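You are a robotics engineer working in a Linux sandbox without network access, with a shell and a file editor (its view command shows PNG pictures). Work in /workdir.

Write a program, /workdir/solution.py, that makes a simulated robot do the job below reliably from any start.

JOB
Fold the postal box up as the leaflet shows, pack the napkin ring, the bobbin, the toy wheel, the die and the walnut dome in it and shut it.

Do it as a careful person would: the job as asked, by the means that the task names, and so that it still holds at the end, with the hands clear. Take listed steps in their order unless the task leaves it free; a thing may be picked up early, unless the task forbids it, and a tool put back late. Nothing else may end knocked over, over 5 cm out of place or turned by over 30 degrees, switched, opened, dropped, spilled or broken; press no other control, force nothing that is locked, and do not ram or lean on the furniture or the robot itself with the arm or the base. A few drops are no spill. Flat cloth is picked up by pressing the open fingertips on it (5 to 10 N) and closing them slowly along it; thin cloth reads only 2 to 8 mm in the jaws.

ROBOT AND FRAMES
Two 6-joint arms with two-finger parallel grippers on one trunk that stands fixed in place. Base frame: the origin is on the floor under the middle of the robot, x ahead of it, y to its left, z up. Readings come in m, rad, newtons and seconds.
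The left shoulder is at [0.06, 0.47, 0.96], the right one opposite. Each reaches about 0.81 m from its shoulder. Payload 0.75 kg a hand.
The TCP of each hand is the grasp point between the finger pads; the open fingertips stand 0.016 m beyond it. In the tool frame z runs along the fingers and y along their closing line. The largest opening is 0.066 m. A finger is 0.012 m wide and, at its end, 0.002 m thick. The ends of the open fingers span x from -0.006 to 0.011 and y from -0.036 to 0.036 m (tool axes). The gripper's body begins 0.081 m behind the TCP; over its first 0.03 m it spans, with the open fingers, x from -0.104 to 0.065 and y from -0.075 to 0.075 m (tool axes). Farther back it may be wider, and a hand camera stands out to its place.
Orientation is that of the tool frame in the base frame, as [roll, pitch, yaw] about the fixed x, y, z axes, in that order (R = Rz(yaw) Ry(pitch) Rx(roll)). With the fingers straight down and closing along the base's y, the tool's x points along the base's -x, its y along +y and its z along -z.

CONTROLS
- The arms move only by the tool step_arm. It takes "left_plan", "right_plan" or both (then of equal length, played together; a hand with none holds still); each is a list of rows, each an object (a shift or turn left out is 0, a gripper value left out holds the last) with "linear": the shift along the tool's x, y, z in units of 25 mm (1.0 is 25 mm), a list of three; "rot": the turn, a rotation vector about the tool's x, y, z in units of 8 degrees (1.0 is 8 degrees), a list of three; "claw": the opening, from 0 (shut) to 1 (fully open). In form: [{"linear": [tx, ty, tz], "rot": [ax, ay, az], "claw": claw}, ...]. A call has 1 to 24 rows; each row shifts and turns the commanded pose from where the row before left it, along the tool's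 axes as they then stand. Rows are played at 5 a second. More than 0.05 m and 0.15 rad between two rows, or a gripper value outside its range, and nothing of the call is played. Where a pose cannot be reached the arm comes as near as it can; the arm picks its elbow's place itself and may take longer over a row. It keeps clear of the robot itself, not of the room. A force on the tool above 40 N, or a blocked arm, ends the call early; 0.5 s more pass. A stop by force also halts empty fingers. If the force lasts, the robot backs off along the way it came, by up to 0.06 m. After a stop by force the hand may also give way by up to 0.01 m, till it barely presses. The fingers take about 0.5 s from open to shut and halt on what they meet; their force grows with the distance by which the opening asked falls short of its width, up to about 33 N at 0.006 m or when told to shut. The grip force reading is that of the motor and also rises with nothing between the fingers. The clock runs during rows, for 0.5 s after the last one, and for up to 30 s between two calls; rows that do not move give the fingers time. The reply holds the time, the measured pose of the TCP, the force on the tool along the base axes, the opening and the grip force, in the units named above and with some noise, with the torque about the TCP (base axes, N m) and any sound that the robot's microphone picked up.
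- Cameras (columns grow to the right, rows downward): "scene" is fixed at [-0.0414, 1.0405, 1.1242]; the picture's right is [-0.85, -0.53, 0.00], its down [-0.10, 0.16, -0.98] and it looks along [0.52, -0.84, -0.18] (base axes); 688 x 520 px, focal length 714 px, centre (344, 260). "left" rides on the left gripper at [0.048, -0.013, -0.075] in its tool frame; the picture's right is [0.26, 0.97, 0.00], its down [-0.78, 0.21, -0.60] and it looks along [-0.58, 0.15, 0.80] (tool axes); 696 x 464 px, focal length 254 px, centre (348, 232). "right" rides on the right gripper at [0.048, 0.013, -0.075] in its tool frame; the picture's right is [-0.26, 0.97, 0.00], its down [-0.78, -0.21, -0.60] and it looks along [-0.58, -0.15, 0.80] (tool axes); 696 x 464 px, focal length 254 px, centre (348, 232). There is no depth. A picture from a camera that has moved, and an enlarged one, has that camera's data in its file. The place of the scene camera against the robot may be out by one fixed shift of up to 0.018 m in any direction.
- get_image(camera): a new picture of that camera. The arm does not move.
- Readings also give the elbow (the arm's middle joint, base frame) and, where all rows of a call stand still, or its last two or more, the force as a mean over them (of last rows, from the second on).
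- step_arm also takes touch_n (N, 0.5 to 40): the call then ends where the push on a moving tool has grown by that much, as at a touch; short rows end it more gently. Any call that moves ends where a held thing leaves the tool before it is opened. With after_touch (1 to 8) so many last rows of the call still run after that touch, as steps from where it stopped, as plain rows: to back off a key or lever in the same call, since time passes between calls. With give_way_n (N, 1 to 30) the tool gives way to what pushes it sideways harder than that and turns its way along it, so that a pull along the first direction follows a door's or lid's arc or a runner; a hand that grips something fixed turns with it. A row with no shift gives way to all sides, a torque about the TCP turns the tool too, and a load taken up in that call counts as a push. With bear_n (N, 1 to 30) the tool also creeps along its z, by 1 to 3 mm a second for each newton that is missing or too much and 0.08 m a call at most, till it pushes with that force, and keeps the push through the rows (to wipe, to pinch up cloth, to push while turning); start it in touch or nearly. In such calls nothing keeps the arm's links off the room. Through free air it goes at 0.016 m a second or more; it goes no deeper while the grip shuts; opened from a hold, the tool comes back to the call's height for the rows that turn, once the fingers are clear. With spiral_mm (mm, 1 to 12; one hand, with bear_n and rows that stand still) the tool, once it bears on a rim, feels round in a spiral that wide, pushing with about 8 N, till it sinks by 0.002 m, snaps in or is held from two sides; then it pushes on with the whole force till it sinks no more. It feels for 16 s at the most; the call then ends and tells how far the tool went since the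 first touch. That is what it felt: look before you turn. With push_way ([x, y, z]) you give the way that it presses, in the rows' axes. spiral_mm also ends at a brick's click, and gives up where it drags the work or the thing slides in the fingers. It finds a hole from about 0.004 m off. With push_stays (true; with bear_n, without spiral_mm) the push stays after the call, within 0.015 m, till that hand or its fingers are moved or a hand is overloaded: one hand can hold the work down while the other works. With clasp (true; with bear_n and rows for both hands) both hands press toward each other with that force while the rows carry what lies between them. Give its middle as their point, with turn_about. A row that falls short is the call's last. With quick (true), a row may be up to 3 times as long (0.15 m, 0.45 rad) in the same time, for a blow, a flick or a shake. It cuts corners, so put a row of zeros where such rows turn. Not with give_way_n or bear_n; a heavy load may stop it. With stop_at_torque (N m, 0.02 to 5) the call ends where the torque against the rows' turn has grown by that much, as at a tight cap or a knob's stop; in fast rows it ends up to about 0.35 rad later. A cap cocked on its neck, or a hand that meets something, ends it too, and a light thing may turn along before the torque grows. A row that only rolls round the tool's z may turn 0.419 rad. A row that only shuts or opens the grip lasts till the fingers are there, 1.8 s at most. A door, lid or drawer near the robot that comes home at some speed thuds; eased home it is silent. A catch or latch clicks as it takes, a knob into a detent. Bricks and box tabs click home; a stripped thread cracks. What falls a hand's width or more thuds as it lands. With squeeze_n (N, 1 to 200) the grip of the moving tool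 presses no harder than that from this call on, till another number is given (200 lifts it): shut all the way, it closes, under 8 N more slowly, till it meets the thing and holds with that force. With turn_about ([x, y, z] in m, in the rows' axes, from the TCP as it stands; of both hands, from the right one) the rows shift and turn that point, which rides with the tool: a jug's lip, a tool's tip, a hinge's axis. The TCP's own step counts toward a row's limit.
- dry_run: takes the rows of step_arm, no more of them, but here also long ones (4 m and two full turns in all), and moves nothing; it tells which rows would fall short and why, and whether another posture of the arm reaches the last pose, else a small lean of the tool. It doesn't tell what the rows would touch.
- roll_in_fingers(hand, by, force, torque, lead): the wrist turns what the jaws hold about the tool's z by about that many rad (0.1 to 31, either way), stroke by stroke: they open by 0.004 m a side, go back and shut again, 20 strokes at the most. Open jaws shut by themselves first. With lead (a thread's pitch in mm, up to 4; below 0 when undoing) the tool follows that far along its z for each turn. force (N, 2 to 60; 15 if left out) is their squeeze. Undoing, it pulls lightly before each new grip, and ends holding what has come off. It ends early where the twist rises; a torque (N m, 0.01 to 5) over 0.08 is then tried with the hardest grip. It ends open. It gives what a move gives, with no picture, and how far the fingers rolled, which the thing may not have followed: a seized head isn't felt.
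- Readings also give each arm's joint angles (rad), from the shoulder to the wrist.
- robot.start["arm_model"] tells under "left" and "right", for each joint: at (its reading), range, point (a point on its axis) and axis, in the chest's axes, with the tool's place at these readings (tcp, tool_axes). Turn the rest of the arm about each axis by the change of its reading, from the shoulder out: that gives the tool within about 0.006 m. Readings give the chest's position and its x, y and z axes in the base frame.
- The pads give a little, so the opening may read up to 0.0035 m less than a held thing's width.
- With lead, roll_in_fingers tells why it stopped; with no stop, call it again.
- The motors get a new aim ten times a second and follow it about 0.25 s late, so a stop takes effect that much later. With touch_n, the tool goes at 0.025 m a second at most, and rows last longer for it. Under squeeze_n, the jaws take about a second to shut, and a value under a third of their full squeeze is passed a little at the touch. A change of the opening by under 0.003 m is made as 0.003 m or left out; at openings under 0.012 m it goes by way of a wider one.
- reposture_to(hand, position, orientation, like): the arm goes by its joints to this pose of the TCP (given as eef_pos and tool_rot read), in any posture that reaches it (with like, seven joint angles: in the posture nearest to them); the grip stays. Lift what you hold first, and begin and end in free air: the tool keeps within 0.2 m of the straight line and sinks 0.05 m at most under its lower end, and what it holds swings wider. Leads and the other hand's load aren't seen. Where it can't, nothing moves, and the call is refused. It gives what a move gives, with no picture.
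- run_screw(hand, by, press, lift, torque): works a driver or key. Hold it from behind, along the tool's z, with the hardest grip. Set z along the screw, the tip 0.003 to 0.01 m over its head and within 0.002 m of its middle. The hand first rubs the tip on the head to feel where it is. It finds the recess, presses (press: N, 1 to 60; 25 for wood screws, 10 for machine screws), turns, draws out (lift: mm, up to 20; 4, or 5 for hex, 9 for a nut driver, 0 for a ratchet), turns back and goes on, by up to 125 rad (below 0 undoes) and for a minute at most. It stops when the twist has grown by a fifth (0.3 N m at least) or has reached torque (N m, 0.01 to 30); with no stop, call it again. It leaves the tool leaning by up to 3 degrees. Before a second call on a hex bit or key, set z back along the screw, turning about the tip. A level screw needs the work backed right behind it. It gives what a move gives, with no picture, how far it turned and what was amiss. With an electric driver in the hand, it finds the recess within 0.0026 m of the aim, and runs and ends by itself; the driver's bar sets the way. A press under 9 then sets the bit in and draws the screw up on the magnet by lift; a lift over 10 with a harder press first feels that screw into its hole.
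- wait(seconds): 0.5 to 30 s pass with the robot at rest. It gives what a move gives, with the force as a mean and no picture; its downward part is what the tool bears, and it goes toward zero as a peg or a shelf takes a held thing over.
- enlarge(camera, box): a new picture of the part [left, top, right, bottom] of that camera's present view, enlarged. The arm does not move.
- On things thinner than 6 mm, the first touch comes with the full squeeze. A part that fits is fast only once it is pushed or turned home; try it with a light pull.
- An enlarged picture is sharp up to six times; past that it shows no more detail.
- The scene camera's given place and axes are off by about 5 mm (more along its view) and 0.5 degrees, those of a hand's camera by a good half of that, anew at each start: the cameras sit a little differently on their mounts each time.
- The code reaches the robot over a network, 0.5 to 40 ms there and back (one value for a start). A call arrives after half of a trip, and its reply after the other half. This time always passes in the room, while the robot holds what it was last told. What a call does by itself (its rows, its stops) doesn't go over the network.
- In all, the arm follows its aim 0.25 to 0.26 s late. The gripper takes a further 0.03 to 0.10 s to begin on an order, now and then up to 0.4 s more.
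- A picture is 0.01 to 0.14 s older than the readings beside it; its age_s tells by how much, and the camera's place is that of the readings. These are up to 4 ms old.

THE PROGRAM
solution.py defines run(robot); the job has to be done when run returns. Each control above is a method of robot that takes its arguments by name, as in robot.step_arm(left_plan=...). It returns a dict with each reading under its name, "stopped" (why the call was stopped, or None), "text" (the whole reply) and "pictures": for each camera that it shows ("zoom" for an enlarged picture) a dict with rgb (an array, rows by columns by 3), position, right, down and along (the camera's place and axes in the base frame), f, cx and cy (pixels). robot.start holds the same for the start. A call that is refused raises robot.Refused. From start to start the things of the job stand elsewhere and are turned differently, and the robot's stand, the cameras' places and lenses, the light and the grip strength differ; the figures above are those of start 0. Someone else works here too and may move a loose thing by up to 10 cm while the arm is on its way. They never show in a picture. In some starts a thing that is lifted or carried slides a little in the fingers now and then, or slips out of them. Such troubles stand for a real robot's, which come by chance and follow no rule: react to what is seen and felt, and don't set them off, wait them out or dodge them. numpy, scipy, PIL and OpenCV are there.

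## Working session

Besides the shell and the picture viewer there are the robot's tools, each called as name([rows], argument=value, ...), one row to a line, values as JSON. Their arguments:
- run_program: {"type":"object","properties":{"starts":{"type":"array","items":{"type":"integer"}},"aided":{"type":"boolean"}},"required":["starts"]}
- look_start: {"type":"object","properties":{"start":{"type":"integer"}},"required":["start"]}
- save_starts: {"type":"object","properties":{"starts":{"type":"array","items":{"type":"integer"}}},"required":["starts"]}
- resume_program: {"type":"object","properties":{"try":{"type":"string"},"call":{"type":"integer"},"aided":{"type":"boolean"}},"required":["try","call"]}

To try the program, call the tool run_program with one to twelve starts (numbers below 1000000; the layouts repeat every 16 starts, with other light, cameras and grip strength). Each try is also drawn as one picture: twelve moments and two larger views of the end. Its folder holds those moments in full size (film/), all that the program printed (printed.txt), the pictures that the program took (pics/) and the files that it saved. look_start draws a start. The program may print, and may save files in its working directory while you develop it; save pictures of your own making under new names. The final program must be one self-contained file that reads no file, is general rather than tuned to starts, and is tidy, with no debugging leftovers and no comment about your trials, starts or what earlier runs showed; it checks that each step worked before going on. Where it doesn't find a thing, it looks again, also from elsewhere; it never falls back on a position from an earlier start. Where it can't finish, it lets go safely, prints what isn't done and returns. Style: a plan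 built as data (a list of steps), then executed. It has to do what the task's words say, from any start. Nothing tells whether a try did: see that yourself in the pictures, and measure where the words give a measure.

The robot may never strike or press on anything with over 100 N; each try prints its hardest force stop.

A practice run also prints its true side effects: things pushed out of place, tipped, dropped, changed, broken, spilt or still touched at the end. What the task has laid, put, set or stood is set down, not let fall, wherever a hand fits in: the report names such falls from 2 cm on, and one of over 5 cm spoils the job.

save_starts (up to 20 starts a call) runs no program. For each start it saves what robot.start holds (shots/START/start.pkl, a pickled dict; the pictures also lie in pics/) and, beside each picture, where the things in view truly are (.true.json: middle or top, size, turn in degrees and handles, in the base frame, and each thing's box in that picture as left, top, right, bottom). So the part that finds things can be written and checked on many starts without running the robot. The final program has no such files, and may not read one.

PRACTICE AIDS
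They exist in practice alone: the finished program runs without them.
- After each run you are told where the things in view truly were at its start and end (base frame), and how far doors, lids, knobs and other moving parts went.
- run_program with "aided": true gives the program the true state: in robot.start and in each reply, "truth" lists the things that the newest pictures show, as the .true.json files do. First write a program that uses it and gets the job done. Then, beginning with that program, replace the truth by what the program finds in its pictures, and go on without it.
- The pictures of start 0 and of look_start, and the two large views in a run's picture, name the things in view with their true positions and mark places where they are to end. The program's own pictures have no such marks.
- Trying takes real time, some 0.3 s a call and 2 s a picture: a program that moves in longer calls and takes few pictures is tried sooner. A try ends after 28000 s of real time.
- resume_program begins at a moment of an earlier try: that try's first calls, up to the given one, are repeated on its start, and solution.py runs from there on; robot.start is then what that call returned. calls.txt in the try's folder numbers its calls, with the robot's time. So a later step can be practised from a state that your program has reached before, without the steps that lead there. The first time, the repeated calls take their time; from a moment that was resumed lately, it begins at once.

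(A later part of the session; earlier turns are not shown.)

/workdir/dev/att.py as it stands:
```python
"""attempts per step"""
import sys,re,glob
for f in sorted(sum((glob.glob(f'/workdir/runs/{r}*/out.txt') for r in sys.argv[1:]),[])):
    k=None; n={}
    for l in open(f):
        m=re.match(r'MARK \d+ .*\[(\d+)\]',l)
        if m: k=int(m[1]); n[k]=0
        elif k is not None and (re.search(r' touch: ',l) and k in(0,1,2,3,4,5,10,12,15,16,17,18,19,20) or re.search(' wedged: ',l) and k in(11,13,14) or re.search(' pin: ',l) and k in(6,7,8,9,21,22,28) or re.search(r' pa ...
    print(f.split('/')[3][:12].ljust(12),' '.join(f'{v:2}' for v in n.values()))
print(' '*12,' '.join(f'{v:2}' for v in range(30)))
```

run_program(starts=[36,41,42,43,44,45,47,49,50,56,55,62], aided=true)

```text
start 36: the program ran to its end; ended at 1746 s after 933 calls; force stops 0; side effects: none; picture: runs/116_start36/film.png
truly, at the start (base frame, m): postal box middle [0.295, -0.21, 0.741], turned 130.0 degrees; napkin ring middle [0.428, 0.033, 0.754], turned -147.0 degrees; postal box inside top [0.294, -0.211, 0.743], turned 130.0 degrees; bobbin middle [0.492, 0.074, 0.756], turned -161.0 degrees; toy wheel middle [0.491, -0.021, 0.75], turned -155.0 degrees; die middle [0.563, -0.118, 0.755], turned -114.0 degrees; walnut dome middle [0.592, -0.06, 0.754], turned -144.0 degrees; leaflet middle [0.407, -0.428, 0.873], turned -133.0 degrees; postal box right front ear middle [0.313, -0.06, 0.741], turned to -0.0 degrees (shut 90.0, open 0.0); postal box inner wall middle [0.416, -0.109, 0.741], turned to 0.0 degrees (shut 90.0, open 0.0); postal box wall top middle [0.397, -0.124, 0.741], turned to 0.0 degrees (shut 90.0, open 0.0); postal box front wall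 middle [0.378, -0.14, 0.741], turned to 0.0 degrees (shut 90.0, open 0.0); postal box left side middle [0.361, -0.289, 0.741], turned to 0.0 degrees (shut 90.0, open 0.0); postal box right side middle [0.228, -0.131, 0.741], turned to -0.0 degrees (shut 90.0, open 0.0); postal box left front ear middle [0.446, -0.218, 0.741], turned to -0.0 degrees (shut 90.0, open 0.0); postal box left back ear middle [0.279, -0.358, 0.742], turned to 0.0 degrees (shut 90.0, open 0.0)
truly, at the end (base frame, m): postal box middle [0.426, -0.025, 0.741], turned 146.0 degrees; postal box inside top [0.425, -0.026, 0.743], turned 146.0 degrees; leaflet middle [0.407, -0.428, 0.873], turned -133.0 degrees
truly, parts that move: postal box right front ear turns from 90 (shut) to 0 (open) degrees: -0 at the start, -28.2 to 170.8 on the way, 89.5 at the end; postal box inner wall turns from 90 (shut) to 0 (open) degrees: 0 at the start, -1.4 to 128.7 on the way, 93.7 at the end; postal box wall top turns from 90 (shut) to 0 (open) degrees: 0 at the start, -0.4 to 87.2 on the way, 85.3 at the end; postal box front wall turns from 90 (shut) to 0 (open) degrees: 0 at the start, -1.7 to 90.9 on the way, 89.3 at the end; postal box left side turns from 90 (shut) to 0 (open) degrees: 0 at the start, 0 to 150.2 on the way, 88.8 at the end; postal box right side turns from 90 (shut) to 0 (open) degrees: -0 at the start, -0 to 148.7 on the way, 89.5 at the end; postal box left front ear turns from 90 (shut) to 0 (open) degrees: -0 at the start, -34.1 to 172 on the way, 89.5 at the end; postal box left back ear turns from 90 (shut) to 0 (open) degrees: 0 at the start, -34.7 to 167.2 on the way, 89.5 at the end

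start 41: the program ran to its end; ended at 1683 s after 890 calls; force stops 0; side effects: none; picture: runs/116_start41/film.png
truly, at the start (base frame, m): postal box middle [0.305, -0.189, 0.741], turned 125.0 degrees; napkin ring middle [0.467, -0.006, 0.754], turned -119.0 degrees; postal box inside top [0.303, -0.19, 0.743], turned 125.0 degrees; bobbin middle [0.499, 0.078, 0.756], turned -147.0 degrees; toy wheel middle [0.503, -0.073, 0.75], turned -99.0 degrees; die middle [0.617, -0.068, 0.755], turned -158.0 degrees; walnut dome middle [0.568, -0.173, 0.754], turned -121.0 degrees; postal box left side middle [0.364, -0.274, 0.741], turned to 0.0 degrees (shut 90.0, open 0.0); postal box front wall middle [0.393, -0.127, 0.741], turned to -0.0 degrees (shut 90.0, open 0.0); postal box left front ear middle [0.454, -0.21, 0.741], turned to -0.0 degrees (shut 90.0, open 0.0); postal box wall top middle [0.414, -0.113, 0.741], turned to 0.0 degrees (shut 90.0, open 0.0); postal box inner wall middle [0.434, -0.099, 0.741], turned to 0.0 degrees (shut 90.0, open 0.0); leaflet middle [0.418, -0.435, 0.873], turned -135.0 degrees; postal box right front ear middle [0.336, -0.042, 0.741], turned to -0.0 degrees (shut 90.0, open 0.0); postal box right side middle [0.245, -0.105, 0.741], turned to 0.0 degrees (shut 90.0, open 0.0); postal box back wall middle [0.216, -0.251, 0.741], turned to -0.0 degrees (shut 90.0, open 0.0)
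truly, at the end (base frame, m): postal box middle [0.434, -0.019, 0.741], turned 145.0 degrees; postal box inside top [0.433, -0.021, 0.743], turned 145.0 degrees; leaflet middle [0.418, -0.435, 0.873], turned -135.0 degrees
truly, parts that move: postal box left side turns from 90 (shut) to 0 (open) degrees: 0 at the start, 0 to 151 on the way, 88.7 at the end; postal box front wall turns from 90 (shut) to 0 (open) degrees: -0 at the start, -0.6 to 90.7 on the way, 89.4 at the end; postal box left front ear turns from 90 (shut) to 0 (open) degrees: -0 at the start, -36.1 to 172 on the way, 89.5 at the end; postal box wall top turns from 90 (shut) to 0 (open) degrees: 0 at the start, -0.3 to 83.9 on the way, 81.7 at the end; postal box inner wall turns from 90 (shut) to 0 (open) degrees: 0 at the start, 0 to 154.6 on the way, 97.3 at the end; postal box right front ear turns from 90 (shut) to 0 (open) degrees: -0 at the start, -29.9 to 172 on the way, 89.5 at the end; postal box right side turns from 90 (shut) to 0 (open) degrees: 0 at the start, 0 to 149.2 on the way, 89.4 at the end; postal box back wall turns from 90 (shut) to 0 (open) degrees: -0 at the start, -2.3 to 90.6 on the way, 87.4 at the end

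start 42: the program ran to its end; ended at 46 s after 20 calls; force stops 0; side effects: none; picture: runs/116_start42/film.png
truly, at the start (base frame, m): postal box middle [0.258, -0.25, 0.741], turned 133.0 degrees; napkin ring middle [0.496, -0.037, 0.754], turned -132.0 degrees; postal box inside top [0.257, -0.252, 0.743], turned 133.0 degrees; bobbin middle [0.514, 0.044, 0.756], turned -129.0 degrees; toy wheel middle [0.485, -0.138, 0.75], turned -158.0 degrees; die middle [0.576, 0.009, 0.755], turned -133.0 degrees; walnut dome middle [0.561, -0.088, 0.754], turned -121.0 degrees; leaflet middle [0.41, -0.431, 0.873], turned -135.0 degrees; postal box left front ear middle [0.409, -0.252, 0.741], turned to -0.0 degrees (shut 90.0, open 0.0); postal box left side middle [0.328, -0.326, 0.741], turned to 0.0 degrees (shut 90.0, open 0.0); postal box right front ear middle [0.27, -0.1, 0.741], turned to -0.0 degrees (shut 90.0, open 0.0); postal box inner wall middle [0.374, -0.144, 0.741], turned to 0.0 degrees (shut 90.0, open 0.0); postal box wall top middle [0.356, -0.16, 0.741], turned to 0.0 degrees (shut 90.0, open 0.0); postal box left back ear middle [0.249, -0.399, 0.741], turned to 0.0 degrees (shut 90.0, open 0.0); postal box front wall middle [0.338, -0.177, 0.741], turned to -0.0 degrees (shut 90.0, open 0.0); postal box right side middle [0.189, -0.174, 0.741], turned to 0.0 degrees (shut 90.0, open 0.0)
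truly, at the end (base frame, m): postal box middle [0.258, -0.25, 0.741], turned 133.0 degrees; napkin ring middle [0.496, -0.037, 0.754], turned -132.0 degrees; postal box inside top [0.257, -0.252, 0.743], turned 133.0 degrees; bobbin middle [0.514, 0.044, 0.756], turned -129.0 degrees; toy wheel middle [0.485, -0.138, 0.75], turned -158.0 degrees; die middle [0.576, 0.009, 0.755], turned -133.0 degrees; walnut dome middle [0.561, -0.088, 0.754], turned -121.0 degrees; leaflet middle [0.41, -0.431, 0.873], turned -135.0 degrees; postal box right front ear middle [0.27, -0.1, 0.741], turned to -0.0 degrees (shut 90.0, open 0.0); postal box left back ear middle [0.249, -0.399, 0.741], turned to 0.0 degrees (shut 90.0, open 0.0); postal box left lid wing middle [0.164, -0.464, 0.741], turned to 0.0 degrees (shut 90.0, open 0.0); postal box right side middle [0.189, -0.174, 0.741], turned to 0.0 degrees (shut 90.0, open 0.0); postal box left side middle [0.328, -0.326, 0.741], turned to 0.0 degrees (shut 90.0, open 0.0); postal box wall top middle [0.356, -0.16, 0.741], turned to 0.0 degrees (shut 90.0, open 0.0); postal box inner wall middle [0.374, -0.144, 0.741], turned to 0.0 degrees (shut 90.0, open 0.0); postal box front wall middle [0.338, -0.177, 0.741], turned to -0.0 degrees (shut 90.0, open 0.0)
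truly, parts that move: postal box left front ear turns from 90 (shut) to 0 (open) degrees: -0 at the start, -0 to -0 on the way, -0 at the end; postal box left side turns from 90 (shut) to 0 (open) degrees: 0 at the start, 0 to 0 on the way, 0 at the end; postal box right front ear turns from 90 (shut) to 0 (open) degrees: -0 at the start, -0 to -0 on the way, -0 at the end; postal box inner wall turns from 90 (shut) to 0 (open) degrees: 0 at the start, 0 to 0 on the way, 0 at the end; postal box wall top turns from 90 (shut) to 0 (open) degrees: 0 at the start, 0 to 0 on the way, 0 at the end; postal box left back ear turns from 90 (shut) to 0 (open) degrees: 0 at the start, 0 to 0 on the way, 0 at the end; postal box front wall turns from 90 (shut) to 0 (open) degrees: -0 at the start, -0 to -0 on the way, -0 at the end; postal box right side turns from 90 (shut) to 0 (open) degrees: 0 at the start, 0 to 0 on the way, 0 at the end

start 43: the program ran to its end; ended at 2084 s after 954 calls; force stops 0; side effects: none; picture: runs/116_start43/film.png
truly, at the start (base frame, m): postal box middle [0.317, -0.192, 0.741], turned 139.0 degrees; napkin ring middle [0.454, 0.048, 0.754], turned -151.0 degrees; postal box inside top [0.316, -0.193, 0.743], turned 139.0 degrees; bobbin middle [0.566, 0.068, 0.756], turned -143.0 degrees; toy wheel middle [0.487, -0.028, 0.75], turned -164.0 degrees; die middle [0.603, -0.064, 0.755], turned -113.0 degrees; walnut dome middle [0.541, -0.111, 0.754], turned -99.0 degrees; postal box left side middle [0.395, -0.259, 0.741], turned to 0.0 degrees (shut 90.0, open 0.0); leaflet middle [0.42, -0.425, 0.873], turned -135.0 degrees; postal box front wall middle [0.388, -0.11, 0.741], turned to -0.0 degrees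 (shut 90.0, open 0.0); postal box left front ear middle [0.467, -0.175, 0.741], turned to -0.0 degrees (shut 90.0, open 0.0); postal box wall top middle [0.404, -0.091, 0.741], turned to 0.0 degrees (shut 90.0, open 0.0); postal box back wall middle [0.246, -0.274, 0.741], turned to -0.0 degrees (shut 90.0, open 0.0); postal box left back ear middle [0.325, -0.341, 0.741], turned to 0.0 degrees (shut 90.0, open 0.0); postal box inner wall middle [0.42, -0.072, 0.741], turned to 0.0 degrees (shut 90.0, open 0.0); postal box right side middle [0.239, -0.125, 0.741], turned to 0.0 degrees (shut 90.0, open 0.0)
truly, at the end (base frame, m): postal box middle [0.424, -0.023, 0.741], turned 156.0 degrees; napkin ring middle [0.446, -0.073, 0.757], turned 105.0 degrees; postal box inside top [0.424, -0.024, 0.743], turned 156.0 degrees; bobbin middle [0.625, 0.146, 0.756], turned -147.0 degrees; toy wheel middle [0.565, -0.188, 0.75], turned 167.0 degrees; die middle [0.603, -0.064, 0.755], turned -113.0 degrees; walnut dome middle [0.676, -0.191, 0.754], turned -115.0 degrees; leaflet middle [0.42, -0.425, 0.873], turned -135.0 degrees; postal box lid flap middle [0.313, -0.275, 0.844], turned to 60.5 degrees (shut 90.0, open 0.0); postal box left lid wing middle [0.415, -0.232, 0.81], turned to 95.7 degrees (shut 90.0, open 0.0); postal box lid middle [0.344, -0.206, 0.794], turned to -2.0 degrees (shut 90.0, open 0.0); postal box right lid wing middle [0.277, -0.172, 0.81], turned to 96.7 degrees (shut 90.0, open 0.0)
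truly, parts that move: postal box left side turns from 90 (shut) to 0 (open) degrees: 0 at the start, 0 to 150.2 on the way, 88.7 at the end; postal box front wall turns from 90 (shut) to 0 (open) degrees: -0 at the start, -2.2 to 91 on the way, 89.4 at the end; postal box left front ear turns from 90 (shut) to 0 (open) degrees: -0 at the start, -31.7 to 172 on the way, 89.5 at the end; postal box wall top turns from 90 (shut) to 0 (open) degrees: 0 at the start, -0.4 to 84.7 on the way, 82.8 at the end; postal box back wall turns from 90 (shut) to 0 (open) degrees: -0 at the start, -1.9 to 43.5 on the way, 26.1 at the end; postal box left back ear turns from 90 (shut) to 0 (open) degrees: 0 at the start, -32.1 to 172 on the way, 89.7 at the end; postal box inner wall turns from 90 (shut) to 0 (open) degrees: 0 at the start, -1.5 to 123.7 on the way, 96.1 at the end; postal box right side turns from 90 (shut) to 0 (open) degrees: 0 at the start, 0 to 150 on the way, 88.7 at the end

start 44: the program ran to its end; ended at 1849 s after 951 calls; force stops 3, the hardest at 40 N; side effects: none; picture: runs/116_start44/film.png
truly, at the start (base frame, m): postal box middle [0.277, -0.226, 0.741], turned 135.0 degrees; napkin ring middle [0.415, -0.021, 0.754], turned -156.0 degrees; postal box inside top [0.276, -0.227, 0.743], turned 135.0 degrees; bobbin middle [0.515, 0.066, 0.756], turned -105.0 degrees; toy wheel middle [0.492, -0.065, 0.75], turned -113.0 degrees; die middle [0.546, -0.118, 0.755], turned -159.0 degrees; walnut dome middle [0.606, -0.071, 0.754], turned -168.0 degrees; leaflet middle [0.399, -0.445, 0.873], turned -136.0 degrees; postal box left side middle [0.35, -0.299, 0.741], turned to 0.0 degrees (shut 90.0, open 0.0);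 postal box left front ear middle [0.428, -0.221, 0.741], turned to -0.0 degrees (shut 90.0, open 0.0); postal box front wall middle [0.354, -0.149, 0.741], turned to -0.0 degrees (shut 90.0, open 0.0); postal box wall top middle [0.372, -0.132, 0.741], turned to 0.0 degrees (shut 90.0, open 0.0); postal box left back ear middle [0.274, -0.374, 0.741], turned to 0.0 degrees (shut 90.0, open 0.0); postal box inner wall middle [0.389, -0.114, 0.741], turned to 0.0 degrees (shut 90.0, open 0.0); postal box back wall middle [0.201, -0.302, 0.741], turned to -0.0 degrees (shut 90.0, open 0.0); postal box right side middle [0.205, -0.152, 0.741], turned to 0.0 degrees (shut 90.0, open 0.0)
truly, at the end (base frame, m): postal box middle [0.432, -0.003, 0.741], turned 149.0 degrees; postal box inside top [0.431, -0.005, 0.743], turned 149.0 degrees; leaflet middle [0.399, -0.445, 0.873], turned -136.0 degrees
truly, parts that move: postal box left side turns from 90 (shut) to 0 (open) degrees: 0 at the start, 0 to 150.7 on the way, 88.8 at the end; postal box left front ear turns from 90 (shut) to 0 (open) degrees: -0 at the start, -36.4 to 172 on the way, 89.5 at the end; postal box front wall turns from 90 (shut) to 0 (open) degrees: -0 at the start, -2.8 to 90.7 on the way, 89.4 at the end; postal box wall top turns from 90 (shut) to 0 (open) degrees: 0 at the start, -0.4 to 82.2 on the way, 79.8 at the end; postal box left back ear turns from 90 (shut) to 0 (open) degrees: 0 at the start, -37 to 171.6 on the way, 89.7 at the end; postal box inner wall turns from 90 (shut) to 0 (open) degrees: 0 at the start, -0.5 to 154.5 on the way, 99.1 at the end; postal box back wall turns from 90 (shut) to 0 (open) degrees: -0 at the start, -1.7 to 90.6 on the way, 87.4 at the end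; postal box right side turns from 90 (shut) to 0 (open) degrees: 0 at the start, 0 to 150.4 on the way, 89.6 at the end

start 45: the program ran to its end; ended at 1936 s after 1018 calls; force stops 0; side effects: none; picture: runs/116_start45/film.png
truly, at the start (base frame, m): postal box middle [0.27, -0.239, 0.741], turned 124.0 degrees; napkin ring middle [0.471, -0.063, 0.754], turned -118.0 degrees; postal box inside top [0.269, -0.24, 0.743], turned 124.0 degrees; bobbin middle [0.488, 0.062, 0.756], turned -115.0 degrees; toy wheel middle [0.36, -0.028, 0.75], turned -165.0 degrees; die middle [0.533, -0.163, 0.755], turned -89.0 degrees; walnut dome middle [0.569, -0.092, 0.754], turned -126.0 degrees; leaflet middle [0.42, -0.425, 0.873], turned -135.0 degrees; postal box left front ear middle [0.419, -0.264, 0.741], turned to -0.0 degrees (shut 90.0, open 0.0); postal box left side middle [0.327, -0.325, 0.741], turned to 0.0 degrees (shut 90.0, open 0.0); postal box front wall middle [0.361, -0.179, 0.741], turned to -0.0 degrees (shut 90.0, open 0.0); postal box wall top middle [0.381, -0.166, 0.741], turned to -0.0 degrees (shut 90.0, open 0.0); postal box inner wall middle [0.402, -0.152, 0.742], turned to 0.0 degrees (shut 90.0, open 0.0); postal box right front ear middle [0.306, -0.092, 0.741], turned to -0.0 degrees (shut 90.0, open 0.0); postal box left back ear middle [0.237, -0.384, 0.741], turned to 0.0 degrees (shut 90.0, open 0.0); postal box back wall middle [0.18, -0.299, 0.741], turned to -0.0 degrees (shut 90.0, open 0.0)
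truly, at the end (base frame, m): postal box middle [0.444, 0.014, 0.741], turned 144.0 degrees; postal box inside top [0.443, 0.012, 0.743], turned 144.0 degrees; leaflet middle [0.42, -0.426, 0.873], turned -135.0 degrees; brass corner pin middle [0.518, 0.378, 0.788], turned -135.0 degrees; brass corner pin middle [0.552, 0.412, 0.788], turned -135.0 degrees; brass corner pin middle [0.552, 0.344, 0.788], turned -135.0 degrees; brass corner pin middle [0.586, 0.378, 0.788], turned -135.0 degrees; drilled pin block middle [0.552, 0.378, 0.758], turned -135.0 degrees
truly, parts that move: postal box left front ear turns from 90 (shut) to 0 (open) degrees: -0 at the start, -46.2 to 172 on the way, 89.5 at the end; postal box left side turns from 90 (shut) to 0 (open) degrees: 0 at the start, 0 to 153.6 on the way, 88.6 at the end; postal box front wall turns from 90 (shut) to 0 (open) degrees: -0 at the start, -1.1 to 90.7 on the way, 89.4 at the end; postal box wall top turns from 90 (shut) to 0 (open) degrees: -0 at the start, -0.4 to 81.5 on the way, 79.1 at the end; postal box inner wall turns from 90 (shut) to 0 (open) degrees: 0 at the start, -1.4 to 148 on the way, 99.8 at the end; postal box right front ear turns from 90 (shut) to 0 (open) degrees: -0 at the start, -37.8 to 170.7 on the way, 89.5 at the end; postal box left back ear turns from 90 (shut) to 0 (open) degrees: 0 at the start, -46.6 to 172 on the way, 89.7 at the end; postal box back wall turns from 90 (shut) to 0 (open) degrees: -0 at the start, -2.8 to 90.6 on the way, 87.2 at the end

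start 47: the program ran to its end; ended at 1873 s after 1003 calls; force stops 0; side effects: none; picture: runs/116_start47/film.png
truly, at the start (base frame, m): postal box middle [0.308, -0.21, 0.741], turned 140.0 degrees; napkin ring middle [0.46, 0.038, 0.754], turned -167.0 degrees; postal box inside top [0.307, -0.211, 0.743], turned 140.0 degrees; bobbin middle [0.519, 0.08, 0.756], turned -146.0 degrees; toy wheel middle [0.514, -0.096, 0.75], turned -135.0 degrees; die middle [0.545, 0.003, 0.755], turned -97.0 degrees; walnut dome middle [0.59, -0.114, 0.754], turned -120.0 degrees; leaflet middle [0.424, -0.413, 0.873], turned -133.0 degrees; postal box right front ear middle [0.3, -0.059, 0.741], turned to -0.0 degrees (shut 90.0, open 0.0); postal box inner wall middle [0.409, -0.089, 0.741], turned to 0.0 degrees (shut 90.0, open 0.0); postal box wall top middle [0.394, -0.107, 0.741], turned to 0.0 degrees (shut 90.0, open 0.0); postal box front wall middle [0.378, -0.126, 0.741], turned to -0.0 degrees (shut 90.0, open 0.0); postal box left side middle [0.388, -0.276, 0.741], turned to 0.0 degrees (shut 90.0, open 0.0); postal box left back ear middle [0.318, -0.358, 0.741], turned to 0.0 degrees (shut 90.0, open 0.0); postal box right side middle [0.229, -0.143, 0.741], turned to 0.0 degrees (shut 90.0, open 0.0); postal box left front ear middle [0.458, -0.191, 0.741], turned to -0.0 degrees (shut 90.0, open 0.0)
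truly, at the end (base frame, m): postal box middle [0.444, 0.004, 0.741], turned 143.0 degrees; postal box inside top [0.443, 0.003, 0.743], turned 143.0 degrees; leaflet middle [0.424, -0.413, 0.873], turned -133.0 degrees; brass corner pin middle [0.518, 0.378, 0.788], turned -135.0 degrees; drilled pin block middle [0.552, 0.378, 0.758], turned -135.0 degrees
truly, parts that move: postal box right front ear turns from 90 (shut) to 0 (open) degrees: -0 at the start, -32.1 to 171.3 on the way, 89.5 at the end; postal box inner wall turns from 90 (shut) to 0 (open) degrees: 0 at the start, -1 to 122.8 on the way, 95.4 at the end; postal box wall top turns from 90 (shut) to 0 (open) degrees: 0 at the start, -0.4 to 85.5 on the way, 83.6 at the end; postal box front wall turns from 90 (shut) to 0 (open) degrees: -0 at the start, -2.9 to 90.8 on the way, 89.4 at the end; postal box left side turns from 90 (shut) to 0 (open) degrees: 0 at the start, 0 to 152.6 on the way, 88.8 at the end; postal box left back ear turns from 90 (shut) to 0 (open) degrees: 0 at the start, -42.4 to 172 on the way, 89.6 at the end; postal box right side turns from 90 (shut) to 0 (open) degrees: 0 at the start, 0 to 149.7 on the way, 89.6 at the end; postal box left front ear turns from 90 (shut) to 0 (open) degrees: -0 at the start, -42 to 170.9 on the way, 89.5 at the end

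start 49: the program ran to its end; ended at 1778 s after 933 calls; force stops 0; side effects: none; picture: runs/116_start49/film.png
truly, at the start (base frame, m): postal box middle [0.262, -0.194, 0.741], turned 120.0 degrees; napkin ring middle [0.415, 0.015, 0.754], turned -128.0 degrees; postal box inside top [0.26, -0.195, 0.743], turned 120.0 degrees; bobbin middle [0.496, 0.049, 0.756], turned -125.0 degrees; toy wheel middle [0.463, -0.054, 0.75], turned -127.0 degrees; die middle [0.575, -0.016, 0.755], turned -102.0 degrees; walnut dome middle [0.571, -0.095, 0.754], turned -138.0 degrees; postal box right front ear middle [0.306, -0.05, 0.741], turned to -0.0 degrees (shut 90.0, open 0.0); postal box inner wall middle [0.399, -0.116, 0.741], turned to 0.0 degrees (shut 90.0, open 0.0); postal box wall top middle [0.377, -0.129, 0.741], turned to -0.0 degrees (shut 90.0, open 0.0); leaflet middle [0.423, -0.413, 0.873], turned -132.0 degrees; postal box front wall middle [0.356, -0.141, 0.741], turned to -0.0 degrees (shut 90.0, open 0.0); postal box left front ear middle [0.408, -0.229, 0.741], turned to -0.0 degrees (shut 90.0, open 0.0); postal box right side middle [0.21, -0.105, 0.741], turned to 0.0 degrees (shut 90.0, open 0.0); postal box left side middle [0.313, -0.284, 0.741], turned to 0.0 degrees (shut 90.0, open 0.0); postal box left back ear middle [0.219, -0.337, 0.741], turned to 0.0 degrees (shut 90.0, open 0.0)
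truly, at the end (base frame, m): postal box middle [0.442, 0.021, 0.741], turned 143.0 degrees; postal box inside top [0.441, 0.019, 0.743], turned 143.0 degrees; leaflet middle [0.423, -0.413, 0.873], turned -132.0 degrees
truly, parts that move: postal box right front ear turns from 90 (shut) to 0 (open) degrees: -0 at the start, -32.9 to 171.2 on the way, 89.5 at the end; postal box inner wall turns from 90 (shut) to 0 (open) degrees: 0 at the start, 0 to 154.5 on the way, 98.8 at the end; postal box wall top turns from 90 (shut) to 0 (open) degrees: -0 at the start, -0.4 to 82.6 on the way, 80.1 at the end; postal box front wall turns from 90 (shut) to 0 (open) degrees: -0 at the start, -2.9 to 90.7 on the way, 89.4 at the end; postal box left front ear turns from 90 (shut) to 0 (open) degrees: -0 at the start, -29.1 to 171.7 on the way, 89.5 at the end; postal box right side turns from 90 (shut) to 0 (open) degrees: 0 at the start, 0 to 150.3 on the way, 89.4 at the end; postal box left side turns from 90 (shut) to 0 (open) degrees: 0 at the start, 0 to 149.1 on the way, 88.6 at the end; postal box left back ear turns from 90 (shut) to 0 (open) degrees: 0 at the start, -29.5 to 170.7 on the way, 89.7 at the end

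start 50: the program ran to its end; ended at 1830 s after 973 calls; force stops 1, the hardest at 51 N; side effects: none; picture: runs/116_start50/film.png
truly, at the start (base frame, m): postal box middle [0.293, -0.206, 0.741], turned 138.0 degrees; napkin ring middle [0.449, 0.036, 0.754], turned -128.0 degrees; postal box inside top [0.292, -0.207, 0.743], turned 138.0 degrees; bobbin middle [0.49, 0.09, 0.756], turned -117.0 degrees; toy wheel middle [0.46, -0.045, 0.75], turned -143.0 degrees; die middle [0.545, -0.037, 0.755], turned -132.0 degrees; walnut dome middle [0.59, -0.097, 0.754], turned -157.0 degrees; leaflet middle [0.411, -0.426, 0.873], turned -135.0 degrees; postal box left side middle [0.369, -0.275, 0.741], turned to 0.0 degrees (shut 90.0, open 0.0); postal box right front ear middle [0.292, -0.055, 0.741], turned to -0.0 degrees (shut 90.0, open 0.0); postal box left back ear middle [0.296, -0.355, 0.741], turned to 0.0 degrees (shut 90.0, open 0.0); postal box left front ear middle [0.444, -0.194, 0.741], turned to -0.0 degrees (shut 90.0, open 0.0); postal box inner wall middle [0.399, -0.089, 0.741], turned to 0.0 degrees (shut 90.0, open 0.0); postal box wall top middle [0.383, -0.108, 0.741], turned to 0.0 degrees (shut 90.0, open 0.0); postal box front wall middle [0.366, -0.126, 0.741], turned to -0.0 degrees (shut 90.0, open 0.0); postal box back wall middle [0.22, -0.286, 0.741], turned to -0.0 degrees (shut 90.0, open 0.0)
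truly, at the end (base frame, m): postal box middle [0.432, -0.024, 0.741], turned 146.0 degrees; postal box inside top [0.431, -0.025, 0.743], turned 146.0 degrees; leaflet middle [0.411, -0.426, 0.873], turned -135.0 degrees
truly, parts that move: postal box left side turns from 90 (shut) to 0 (open) degrees: 0 at the start, 0 to 151.5 on the way, 90.2 at the end; postal box right front ear turns from 90 (shut) to 0 (open) degrees: -0 at the start, -30.9 to 170.6 on the way, 89.6 at the end; postal box left back ear turns from 90 (shut) to 0 (open) degrees: 0 at the start, -39.4 to 172 on the way, 89.4 at the end; postal box left front ear turns from 90 (shut) to 0 (open) degrees: -0 at the start, -38.9 to 170 on the way, 89.6 at the end; postal box inner wall turns from 90 (shut) to 0 (open) degrees: 0 at the start, -0.2 to 154.5 on the way, 97.8 at the end; postal box wall top turns from 90 (shut) to 0 (open) degrees: 0 at the start, -0.4 to 83.7 on the way, 81.1 at the end; postal box front wall turns from 90 (shut) to 0 (open) degrees: -0 at the start, -1.2 to 90.7 on the way, 89.4 at the end; postal box back wall turns from 90 (shut) to 0 (open) degrees: -0 at the start, -2.8 to 90.6 on the way, 87.2 at the end

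start 56: the program ran to its end; ended at 1812 s after 923 calls; force stops 0; side effects: none; picture: runs/116_start56/film.png
truly, at the start (base frame, m): postal box middle [0.265, -0.175, 0.741], turned 138.0 degrees; napkin ring middle [0.471, -0.032, 0.754], turned -155.0 degrees; postal box inside top [0.264, -0.176, 0.743], turned 138.0 degrees; bobbin middle [0.555, 0.063, 0.756], turned -162.0 degrees; toy wheel middle [0.509, -0.136, 0.75], turned -169.0 degrees; die middle [0.579, -0.002, 0.755], turned -113.0 degrees; walnut dome middle [0.568, -0.097, 0.754], turned -155.0 degrees; postal box right front ear middle [0.261, -0.024, 0.741], turned to -0.0 degrees (shut 90.0, open 0.0); postal box inner wall middle [0.369, -0.057, 0.741], turned to 0.0 degrees (shut 90.0, open 0.0); postal box wall top middle [0.353, -0.076, 0.741], turned to 0.0 degrees (shut 90.0, open 0.0); postal box front wall middle [0.337, -0.094, 0.741], turned to -0.0 degrees (shut 90.0, open 0.0); postal box left side middle [0.342, -0.244, 0.741], turned to 0.0 degrees (shut 90.0, open 0.0); postal box left front ear middle [0.415, -0.161, 0.741], turned to -0.0 degrees (shut 90.0, open 0.0); leaflet middle [0.44, -0.408, 0.873], turned -136.0 degrees; postal box left back ear middle [0.27, -0.324, 0.741], turned to 0.0 degrees (shut 90.0, open 0.0); postal box right side middle [0.188, -0.107, 0.741], turned to 0.0 degrees (shut 90.0, open 0.0)
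truly, at the end (base frame, m): postal box middle [0.417, -0.033, 0.741], turned 145.0 degrees; napkin ring middle [0.63, -0.206, 0.754], turned -173.0 degrees; postal box inside top [0.416, -0.035, 0.743], turned 145.0 degrees; bobbin middle [0.518, -0.148, 0.756], turned 150.0 degrees; toy wheel middle [0.647, -0.108, 0.75], turned -154.0 degrees; die middle [0.532, 0.174, 0.755], turned -90.0 degrees; walnut dome middle [0.568, -0.097, 0.754], turned -155.0 degrees; leaflet middle [0.44, -0.408, 0.873], turned -136.0 degrees; postal box lid flap middle [0.26, -0.258, 0.848], turned to 56.0 degrees (shut 90.0, open 0.0); postal box left lid wing middle [0.369, -0.236, 0.812], turned to 90.4 degrees (shut 90.0, open 0.0); brass corner pin middle [0.518, 0.378, 0.788], turned -135.0 degrees; postal box lid middle [0.303, -0.196, 0.796], turned to -1.7 degrees (shut 90.0, open 0.0); brass corner pin middle [0.552, 0.412, 0.788], turned -135.0 degrees; brass corner pin middle [0.552, 0.344, 0.788], turned -135.0 degrees; postal box right lid wing middle [0.244, -0.15, 0.812], turned to 96.5 degrees (shut 90.0, open 0.0); brass corner pin middle [0.586, 0.378, 0.788], turned -135.0 degrees
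truly, parts that move: postal box right front ear turns from 90 (shut) to 0 (open) degrees: -0 at the start, -32.9 to 172 on the way, 89.5 at the end; postal box inner wall turns from 90 (shut) to 0 (open) degrees: 0 at the start, 0 to 128.9 on the way, 94.8 at the end; postal box wall top turns from 90 (shut) to 0 (open) degrees: 0 at the start, -0.3 to 86 on the way, 84.2 at the end; postal box front wall turns from 90 (shut) to 0 (open) degrees: -0 at the start, -1.6 to 91.1 on the way, 89.3 at the end; postal box left side turns from 90 (shut) to 0 (open) degrees: 0 at the start, 0 to 150.8 on the way, 88.8 at the end; postal box left front ear turns from 90 (shut) to 0 (open) degrees: -0 at the start, -36.4 to 172 on the way, 89.5 at the end; postal box left back ear turns from 90 (shut) to 0 (open) degrees: 0 at the start, -36.9 to 172 on the way, 87.6 at the end; postal box right side turns from 90 (shut) to 0 (open) degrees: 0 at the start, 0 to 149.8 on the way, 88.8 at the end

start 55: the program ran to its end; ended at 1943 s after 1034 calls; force stops 0; side effects: none; picture: runs/116_start55/film.png
truly, at the start (base frame, m): postal box middle [0.28, -0.165, 0.741], turned 139.0 degrees; napkin ring middle [0.421, 0.006, 0.754], turned -135.0 degrees; postal box inside top [0.279, -0.166, 0.743], turned 139.0 degrees; bobbin middle [0.448, 0.064, 0.756], turned -142.0 degrees; toy wheel middle [0.487, -0.059, 0.75], turned -165.0 degrees; die middle [0.577, 0.027, 0.755], turned -85.0 degrees; walnut dome middle [0.567, -0.173, 0.754], turned -126.0 degrees; postal box left side middle [0.358, -0.232, 0.741], turned to 0.0 degrees (shut 90.0, open 0.0); leaflet middle [0.421, -0.421, 0.873], turned -134.0 degrees; postal box left front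 ear middle [0.43, -0.149, 0.741], turned to -0.0 degrees (shut 90.0, open 0.0); postal box right front ear middle [0.274, -0.014, 0.741], turned to -0.0 degrees (shut 90.0, open 0.0); postal box inner wall middle [0.383, -0.046, 0.741], turned to 0.0 degrees (shut 90.0, open 0.0); postal box wall top middle [0.367, -0.064, 0.741], turned to 0.0 degrees (shut 90.0, open 0.0); postal box front wall middle [0.35, -0.083, 0.741], turned to -0.0 degrees (shut 90.0, open 0.0); postal box left back ear middle [0.288, -0.314, 0.741], turned to 0.0 degrees (shut 90.0, open 0.0); postal box back wall middle [0.209, -0.247, 0.741], turned to -0.0 degrees (shut 90.0, open 0.0)
truly, at the end (base frame, m): postal box middle [0.445, -0.01, 0.741], turned 143.0 degrees; postal box inside top [0.444, -0.011, 0.743], turned 143.0 degrees; leaflet middle [0.426, -0.428, 0.873], turned -135.0 degrees; brass corner pin middle [0.518, 0.378, 0.788], turned -135.0 degrees; brass corner pin middle [0.552, 0.344, 0.788], turned -135.0 degrees; brass corner pin middle [0.586, 0.378, 0.788], turned -135.0 degrees; drilled pin block middle [0.552, 0.378, 0.758], turned -135.0 degrees
truly, parts that move: postal box left side turns from 90 (shut) to 0 (open) degrees: 0 at the start, 0 to 149.3 on the way, 88.7 at the end; postal box left front ear turns from 90 (shut) to 0 (open) degrees: -0 at the start, -30.5 to 172 on the way, 89.5 at the end; postal box right front ear turns from 90 (shut) to 0 (open) degrees: -0 at the start, -33.6 to 170.8 on the way, 89.5 at the end; postal box inner wall turns from 90 (shut) to 0 (open) degrees: 0 at the start, -1.4 to 144.9 on the way, 97.1 at the end; postal box wall top turns from 90 (shut) to 0 (open) degrees: 0 at the start, -0.4 to 84.5 on the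 way, 81.9 at the end; postal box front wall turns from 90 (shut) to 0 (open) degrees: -0 at the start, -1.6 to 91 on the way, 89.4 at the end; postal box left back ear turns from 90 (shut) to 0 (open) degrees: 0 at the start, -30.9 to 170.7 on the way, 89.6 at the end; postal box back wall turns from 90 (shut) to 0 (open) degrees: -0 at the start, -4.4 to 90.6 on the way, 87.2 at the end

start 62: the program ran to its end; ended at 2176 s after 1120 calls; force stops 0; side effects: none; picture: runs/116_start62/film.png
truly, at the start (base frame, m): postal box middle [0.531, -0.196, 0.741], turned -175.0 degrees; napkin ring middle [0.456, 0.033, 0.754], turned -90.0 degrees; postal box inside top [0.531, -0.197, 0.743], turned -175.0 degrees; bobbin middle [0.549, 0.169, 0.756], turned -86.0 degrees; toy wheel middle [0.604, 0.059, 0.75], turned -82.0 degrees; die middle [0.572, 0.23, 0.755], turned -72.0 degrees; walnut dome middle [0.642, 0.137, 0.754], turned -84.0 degrees; postal box right front ear middle [0.418, -0.095, 0.741], turned to -0.0 degrees (shut 90.0, open 0.0); postal box right side middle [0.428, -0.205, 0.741], turned to 0.0 degrees (shut 90.0, open 0.0); postal box front wall middle [0.521, -0.088, 0.741], turned to -0.0 degrees (shut 90.0, open 0.0); postal box wall top middle [0.519, -0.063, 0.741], turned to 0.0 degrees (shut 90.0, open 0.0); postal box inner wall middle [0.517, -0.039, 0.741], turned to 0.0 degrees (shut 90.0, open 0.0); postal box right back ear middle [0.438, -0.312, 0.741], turned to 0.0 degrees (shut 90.0, open 0.0); brass corner pin middle [0.299, 0.433, 0.788], turned -90.0 degrees; brass corner pin middle [0.347, 0.433, 0.788], turned -90.0 degrees; postal box left front ear middle [0.623, -0.077, 0.741],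 turned to -0.0 degrees (shut 90.0, open 0.0)
truly, at the end (base frame, m): postal box middle [0.476, -0.054, 0.741], turned 163.0 degrees; postal box inside top [0.476, -0.055, 0.743], turned 163.0 degrees
truly, parts that move: postal box right front ear turns from 90 (shut) to 0 (open) degrees: -0 at the start, -35.8 to 172 on the way, 89.5 at the end; postal box right side turns from 90 (shut) to 0 (open) degrees: 0 at the start, 0 to 151.4 on the way, 89.6 at the end; postal box front wall turns from 90 (shut) to 0 (open) degrees: -0 at the start, -2.3 to 90.7 on the way, 89.3 at the end; postal box wall top turns from 90 (shut) to 0 (open) degrees: 0 at the start, -0.3 to 88 on the way, 85.1 at the end; postal box inner wall turns from 90 (shut) to 0 (open) degrees: 0 at the start, 0 to 154.4 on the way, 94 at the end; postal box right back ear turns from 90 (shut) to 0 (open) degrees: 0 at the start, -36.1 to 172 on the way, 89.3 at the end; postal box left front ear turns from 90 (shut) to 0 (open) degrees: -0 at the start, -31.4 to 172 on the way, 89.5 at the end; postal box back wall turns from 90 (shut) to 0 (open) degrees: -0 at the start, -0.6 to 90.6 on the way, 87.2 at the end
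```

```bash
cd /workdir; for d in runs/116_*; do echo "== $d"; grep "Trying\|STOP.*force\|BUG\|Giving\|Failed\|GONE\|CLIP" $d/out.txt | cut -c1-170; tail -n 3 $d/out.txt | grep -o "{'back wall.*"; done; python dev/att.py 116
```

```text
== runs/116_start36
{'back wall': (87, 87), 'lid': (92, 95)}
== runs/116_start41
{'back wall': (88, 87), 'lid': (92, 94)}
== runs/116_start42
    raise Failed("the blank can't be made out")
lib.Failed: the blank can't be made out
== runs/116_start43
Trying to pack the napkin ring: the bobbin was not where it had been seen.
Trying to pack the napkin ring: the bobbin is not to be seen.
Trying to pack the napkin ring: the napkin ring slipped out.
Trying to pack the bobbin: no hand can bring the bobbin there.
Trying to pack the bobbin: no hand can bring the bobbin there.
Trying to pack the bobbin: no hand can bring the bobbin there.
Trying to pack the bobbin: there is no place for the box where the hands can do this.
Trying to pack the bobbin: no hand can bring the bobbin there.
Trying to pack the bobbin: there is no place for the box where the hands can do this.
Trying to pack the bobbin: no hand can bring the bobbin there.
Trying to pack the bobbin: there is no place for the box where the hands can do this.
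    raise Failed(f"could not {step.what}")
lib.Failed: could not pack the bobbin
== runs/116_start44
   STOP 680 stopped in row 1 (right hand): the force on the tool passed its limit at 40 N (the readings are from after the stop); th
Trying to fold the lid flap to 25 degrees: a move of the right arm was stopped in row 1 (right hand): the force on the tool passed its limit at 40 N (the readings are fro
   STOP 700 stopped in row 1 (right hand): the force on the tool passed its limit at 40 N (the readings are from after the stop); th
Trying to fold the lid flap to 25 degrees: a move of the right arm was stopped in row 1 (right hand): the force on the tool passed its limit at 40 N (the readings are fro
   STOP 720 stopped in row 1 (right hand): the force on the tool passed its limit at 40 N (the readings are from after the stop); th
Trying to fold the lid flap to 25 degrees: a move of the right arm was stopped in row 1 (right hand): the force on the tool passed its limit at 40 N (the readings are fro
{'back wall': (88, 87), 'lid': (92, 95)}
== runs/116_start45
{'back wall': (86, 87), 'lid': (94, 94)}
== runs/116_start47
Trying to pack the walnut dome: the walnut dome slipped out.
{'back wall': (87, 87), 'lid': (93, 95)}
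== runs/116_start49
{'back wall': (86, 87), 'lid': (94, 94)}
== runs/116_start50
Trying to fold the right side to 24 degrees: the toy wheel is not in the fingers.
   STOP 656 stopped in row 11 (right hand): the force on the tool passed its limit at 51 N (the readings are from after the stop); t
Trying to fold the left lid wing to 50 degrees: a move of the right arm was stopped in row 11 (right hand): the force on the tool passed its limit at 51 N (the readings a
{'back wall': (87, 87), 'lid': (92, 95)}
== runs/116_start55
Trying to fold the right lid wing to 50 degrees: the bobbin was not where it had been seen.
{'back wall': (86, 87), 'lid': (93, 95)}
== runs/116_start56
Trying to pack the napkin ring: the napkin ring was not where it had been seen.
Trying to pack the napkin ring: there is no place for the box where the hands can do this.
Trying to pack the napkin ring: there is no place for the box where the hands can do this.
Trying to pack the napkin ring: there is no place for the box where the hands can do this.
Trying to pack the napkin ring: there is no place for the box where the hands can do this.
Trying to pack the napkin ring: there is no place for the box where the hands can do this.
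Trying to pack the napkin ring: there is no place for the box where the hands can do this.
Trying to pack the napkin ring: there is no place for the box where the hands can do this.
Trying to pack the napkin ring: there is no place for the box where the hands can do this.
    raise Failed(f"could not {step.what}")
lib.Failed: could not pack the napkin ring
== runs/116_start62
Trying to pack the toy wheel: something is under the toy wheel.
Trying to pack the toy wheel: something is under the toy wheel.
Trying to pack the toy wheel: something is under the toy wheel.
Trying to pack the toy wheel: something is under the toy wheel.
   CLIP 1000 row 1 (row 1: the arm can't take that pose from this posture; short by 0.0 m and 0.07 rad)
Trying to pack the die: the left arm fell short.
{'back wall': (88, 87), 'lid': (90, 95)}
116_start36   1  1  1  2  1  1  1  1  1  1  2  1  2  1  1  2  1  2  0  1  0  1  1  1  1  1  1  1  1  0  0
116_start41   1  1  1  1  1  1  1  1  1  1  2  0  1  1  1  4  0  2  0  1  1  1  1  1  1  1  1  1  1  0  0
116_start42  
116_start43   1  1  1  1  1  1  1  1  1  1  2  1  1  1  1  2  0  2  0  1  0  1  1  0  0
116_start44   1  1  1  2  1  1  1  1  1  1  2  1  2  1  1  3  0  2  0  4  0  1  1  1  1  1  1  1  1  0  0
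116_start45   2  1  1  1  1  1  1  1  1  1  2  1  2  1  1  2  0  2  1  1  1  1  1  1  1  1  1  1  1  0  0
116_start47   2  1  1  2  1  1  1  1  1  1  2  1  1  1  1  3  0  3  0  1  0  1  1  1  1  1  1  1  1  0  0
116_start49   1  1  1  1  1  1  1  1  1  1  2  1  2  1  1  4  1  2  0  1  1  1  1  1  1  1  1  1  1  0  0
116_start50   2  0  1  1  1  1  1  1  1  1  2  1  2  1  1  2  0  2  1  2  1  1  1  1  1  1  1  1  1  0  0
116_start55   1  1  1  2  1  1  1  1  1  1  2  1  2  1  1  4  0  4  0  1  1  1  1  1  1  1  1  1  1  0  0
116_start56   1  1  1  2  2  1  1  1  1  1  2  1  1  1  1  3  0  2  0  2  0  1  1  0
116_start62   1  1  2  2  1  1  1  1  1  1  1  1  2  2  1  2  0  2  1  1  1  1  1  1  1  1  1  1  1  0  0
              0  1  2  3  4  5  6  7  8  9 10 11 12 13 14 15 16 17 18 19 20 21 22 23 24 25 26 27 28 29
```

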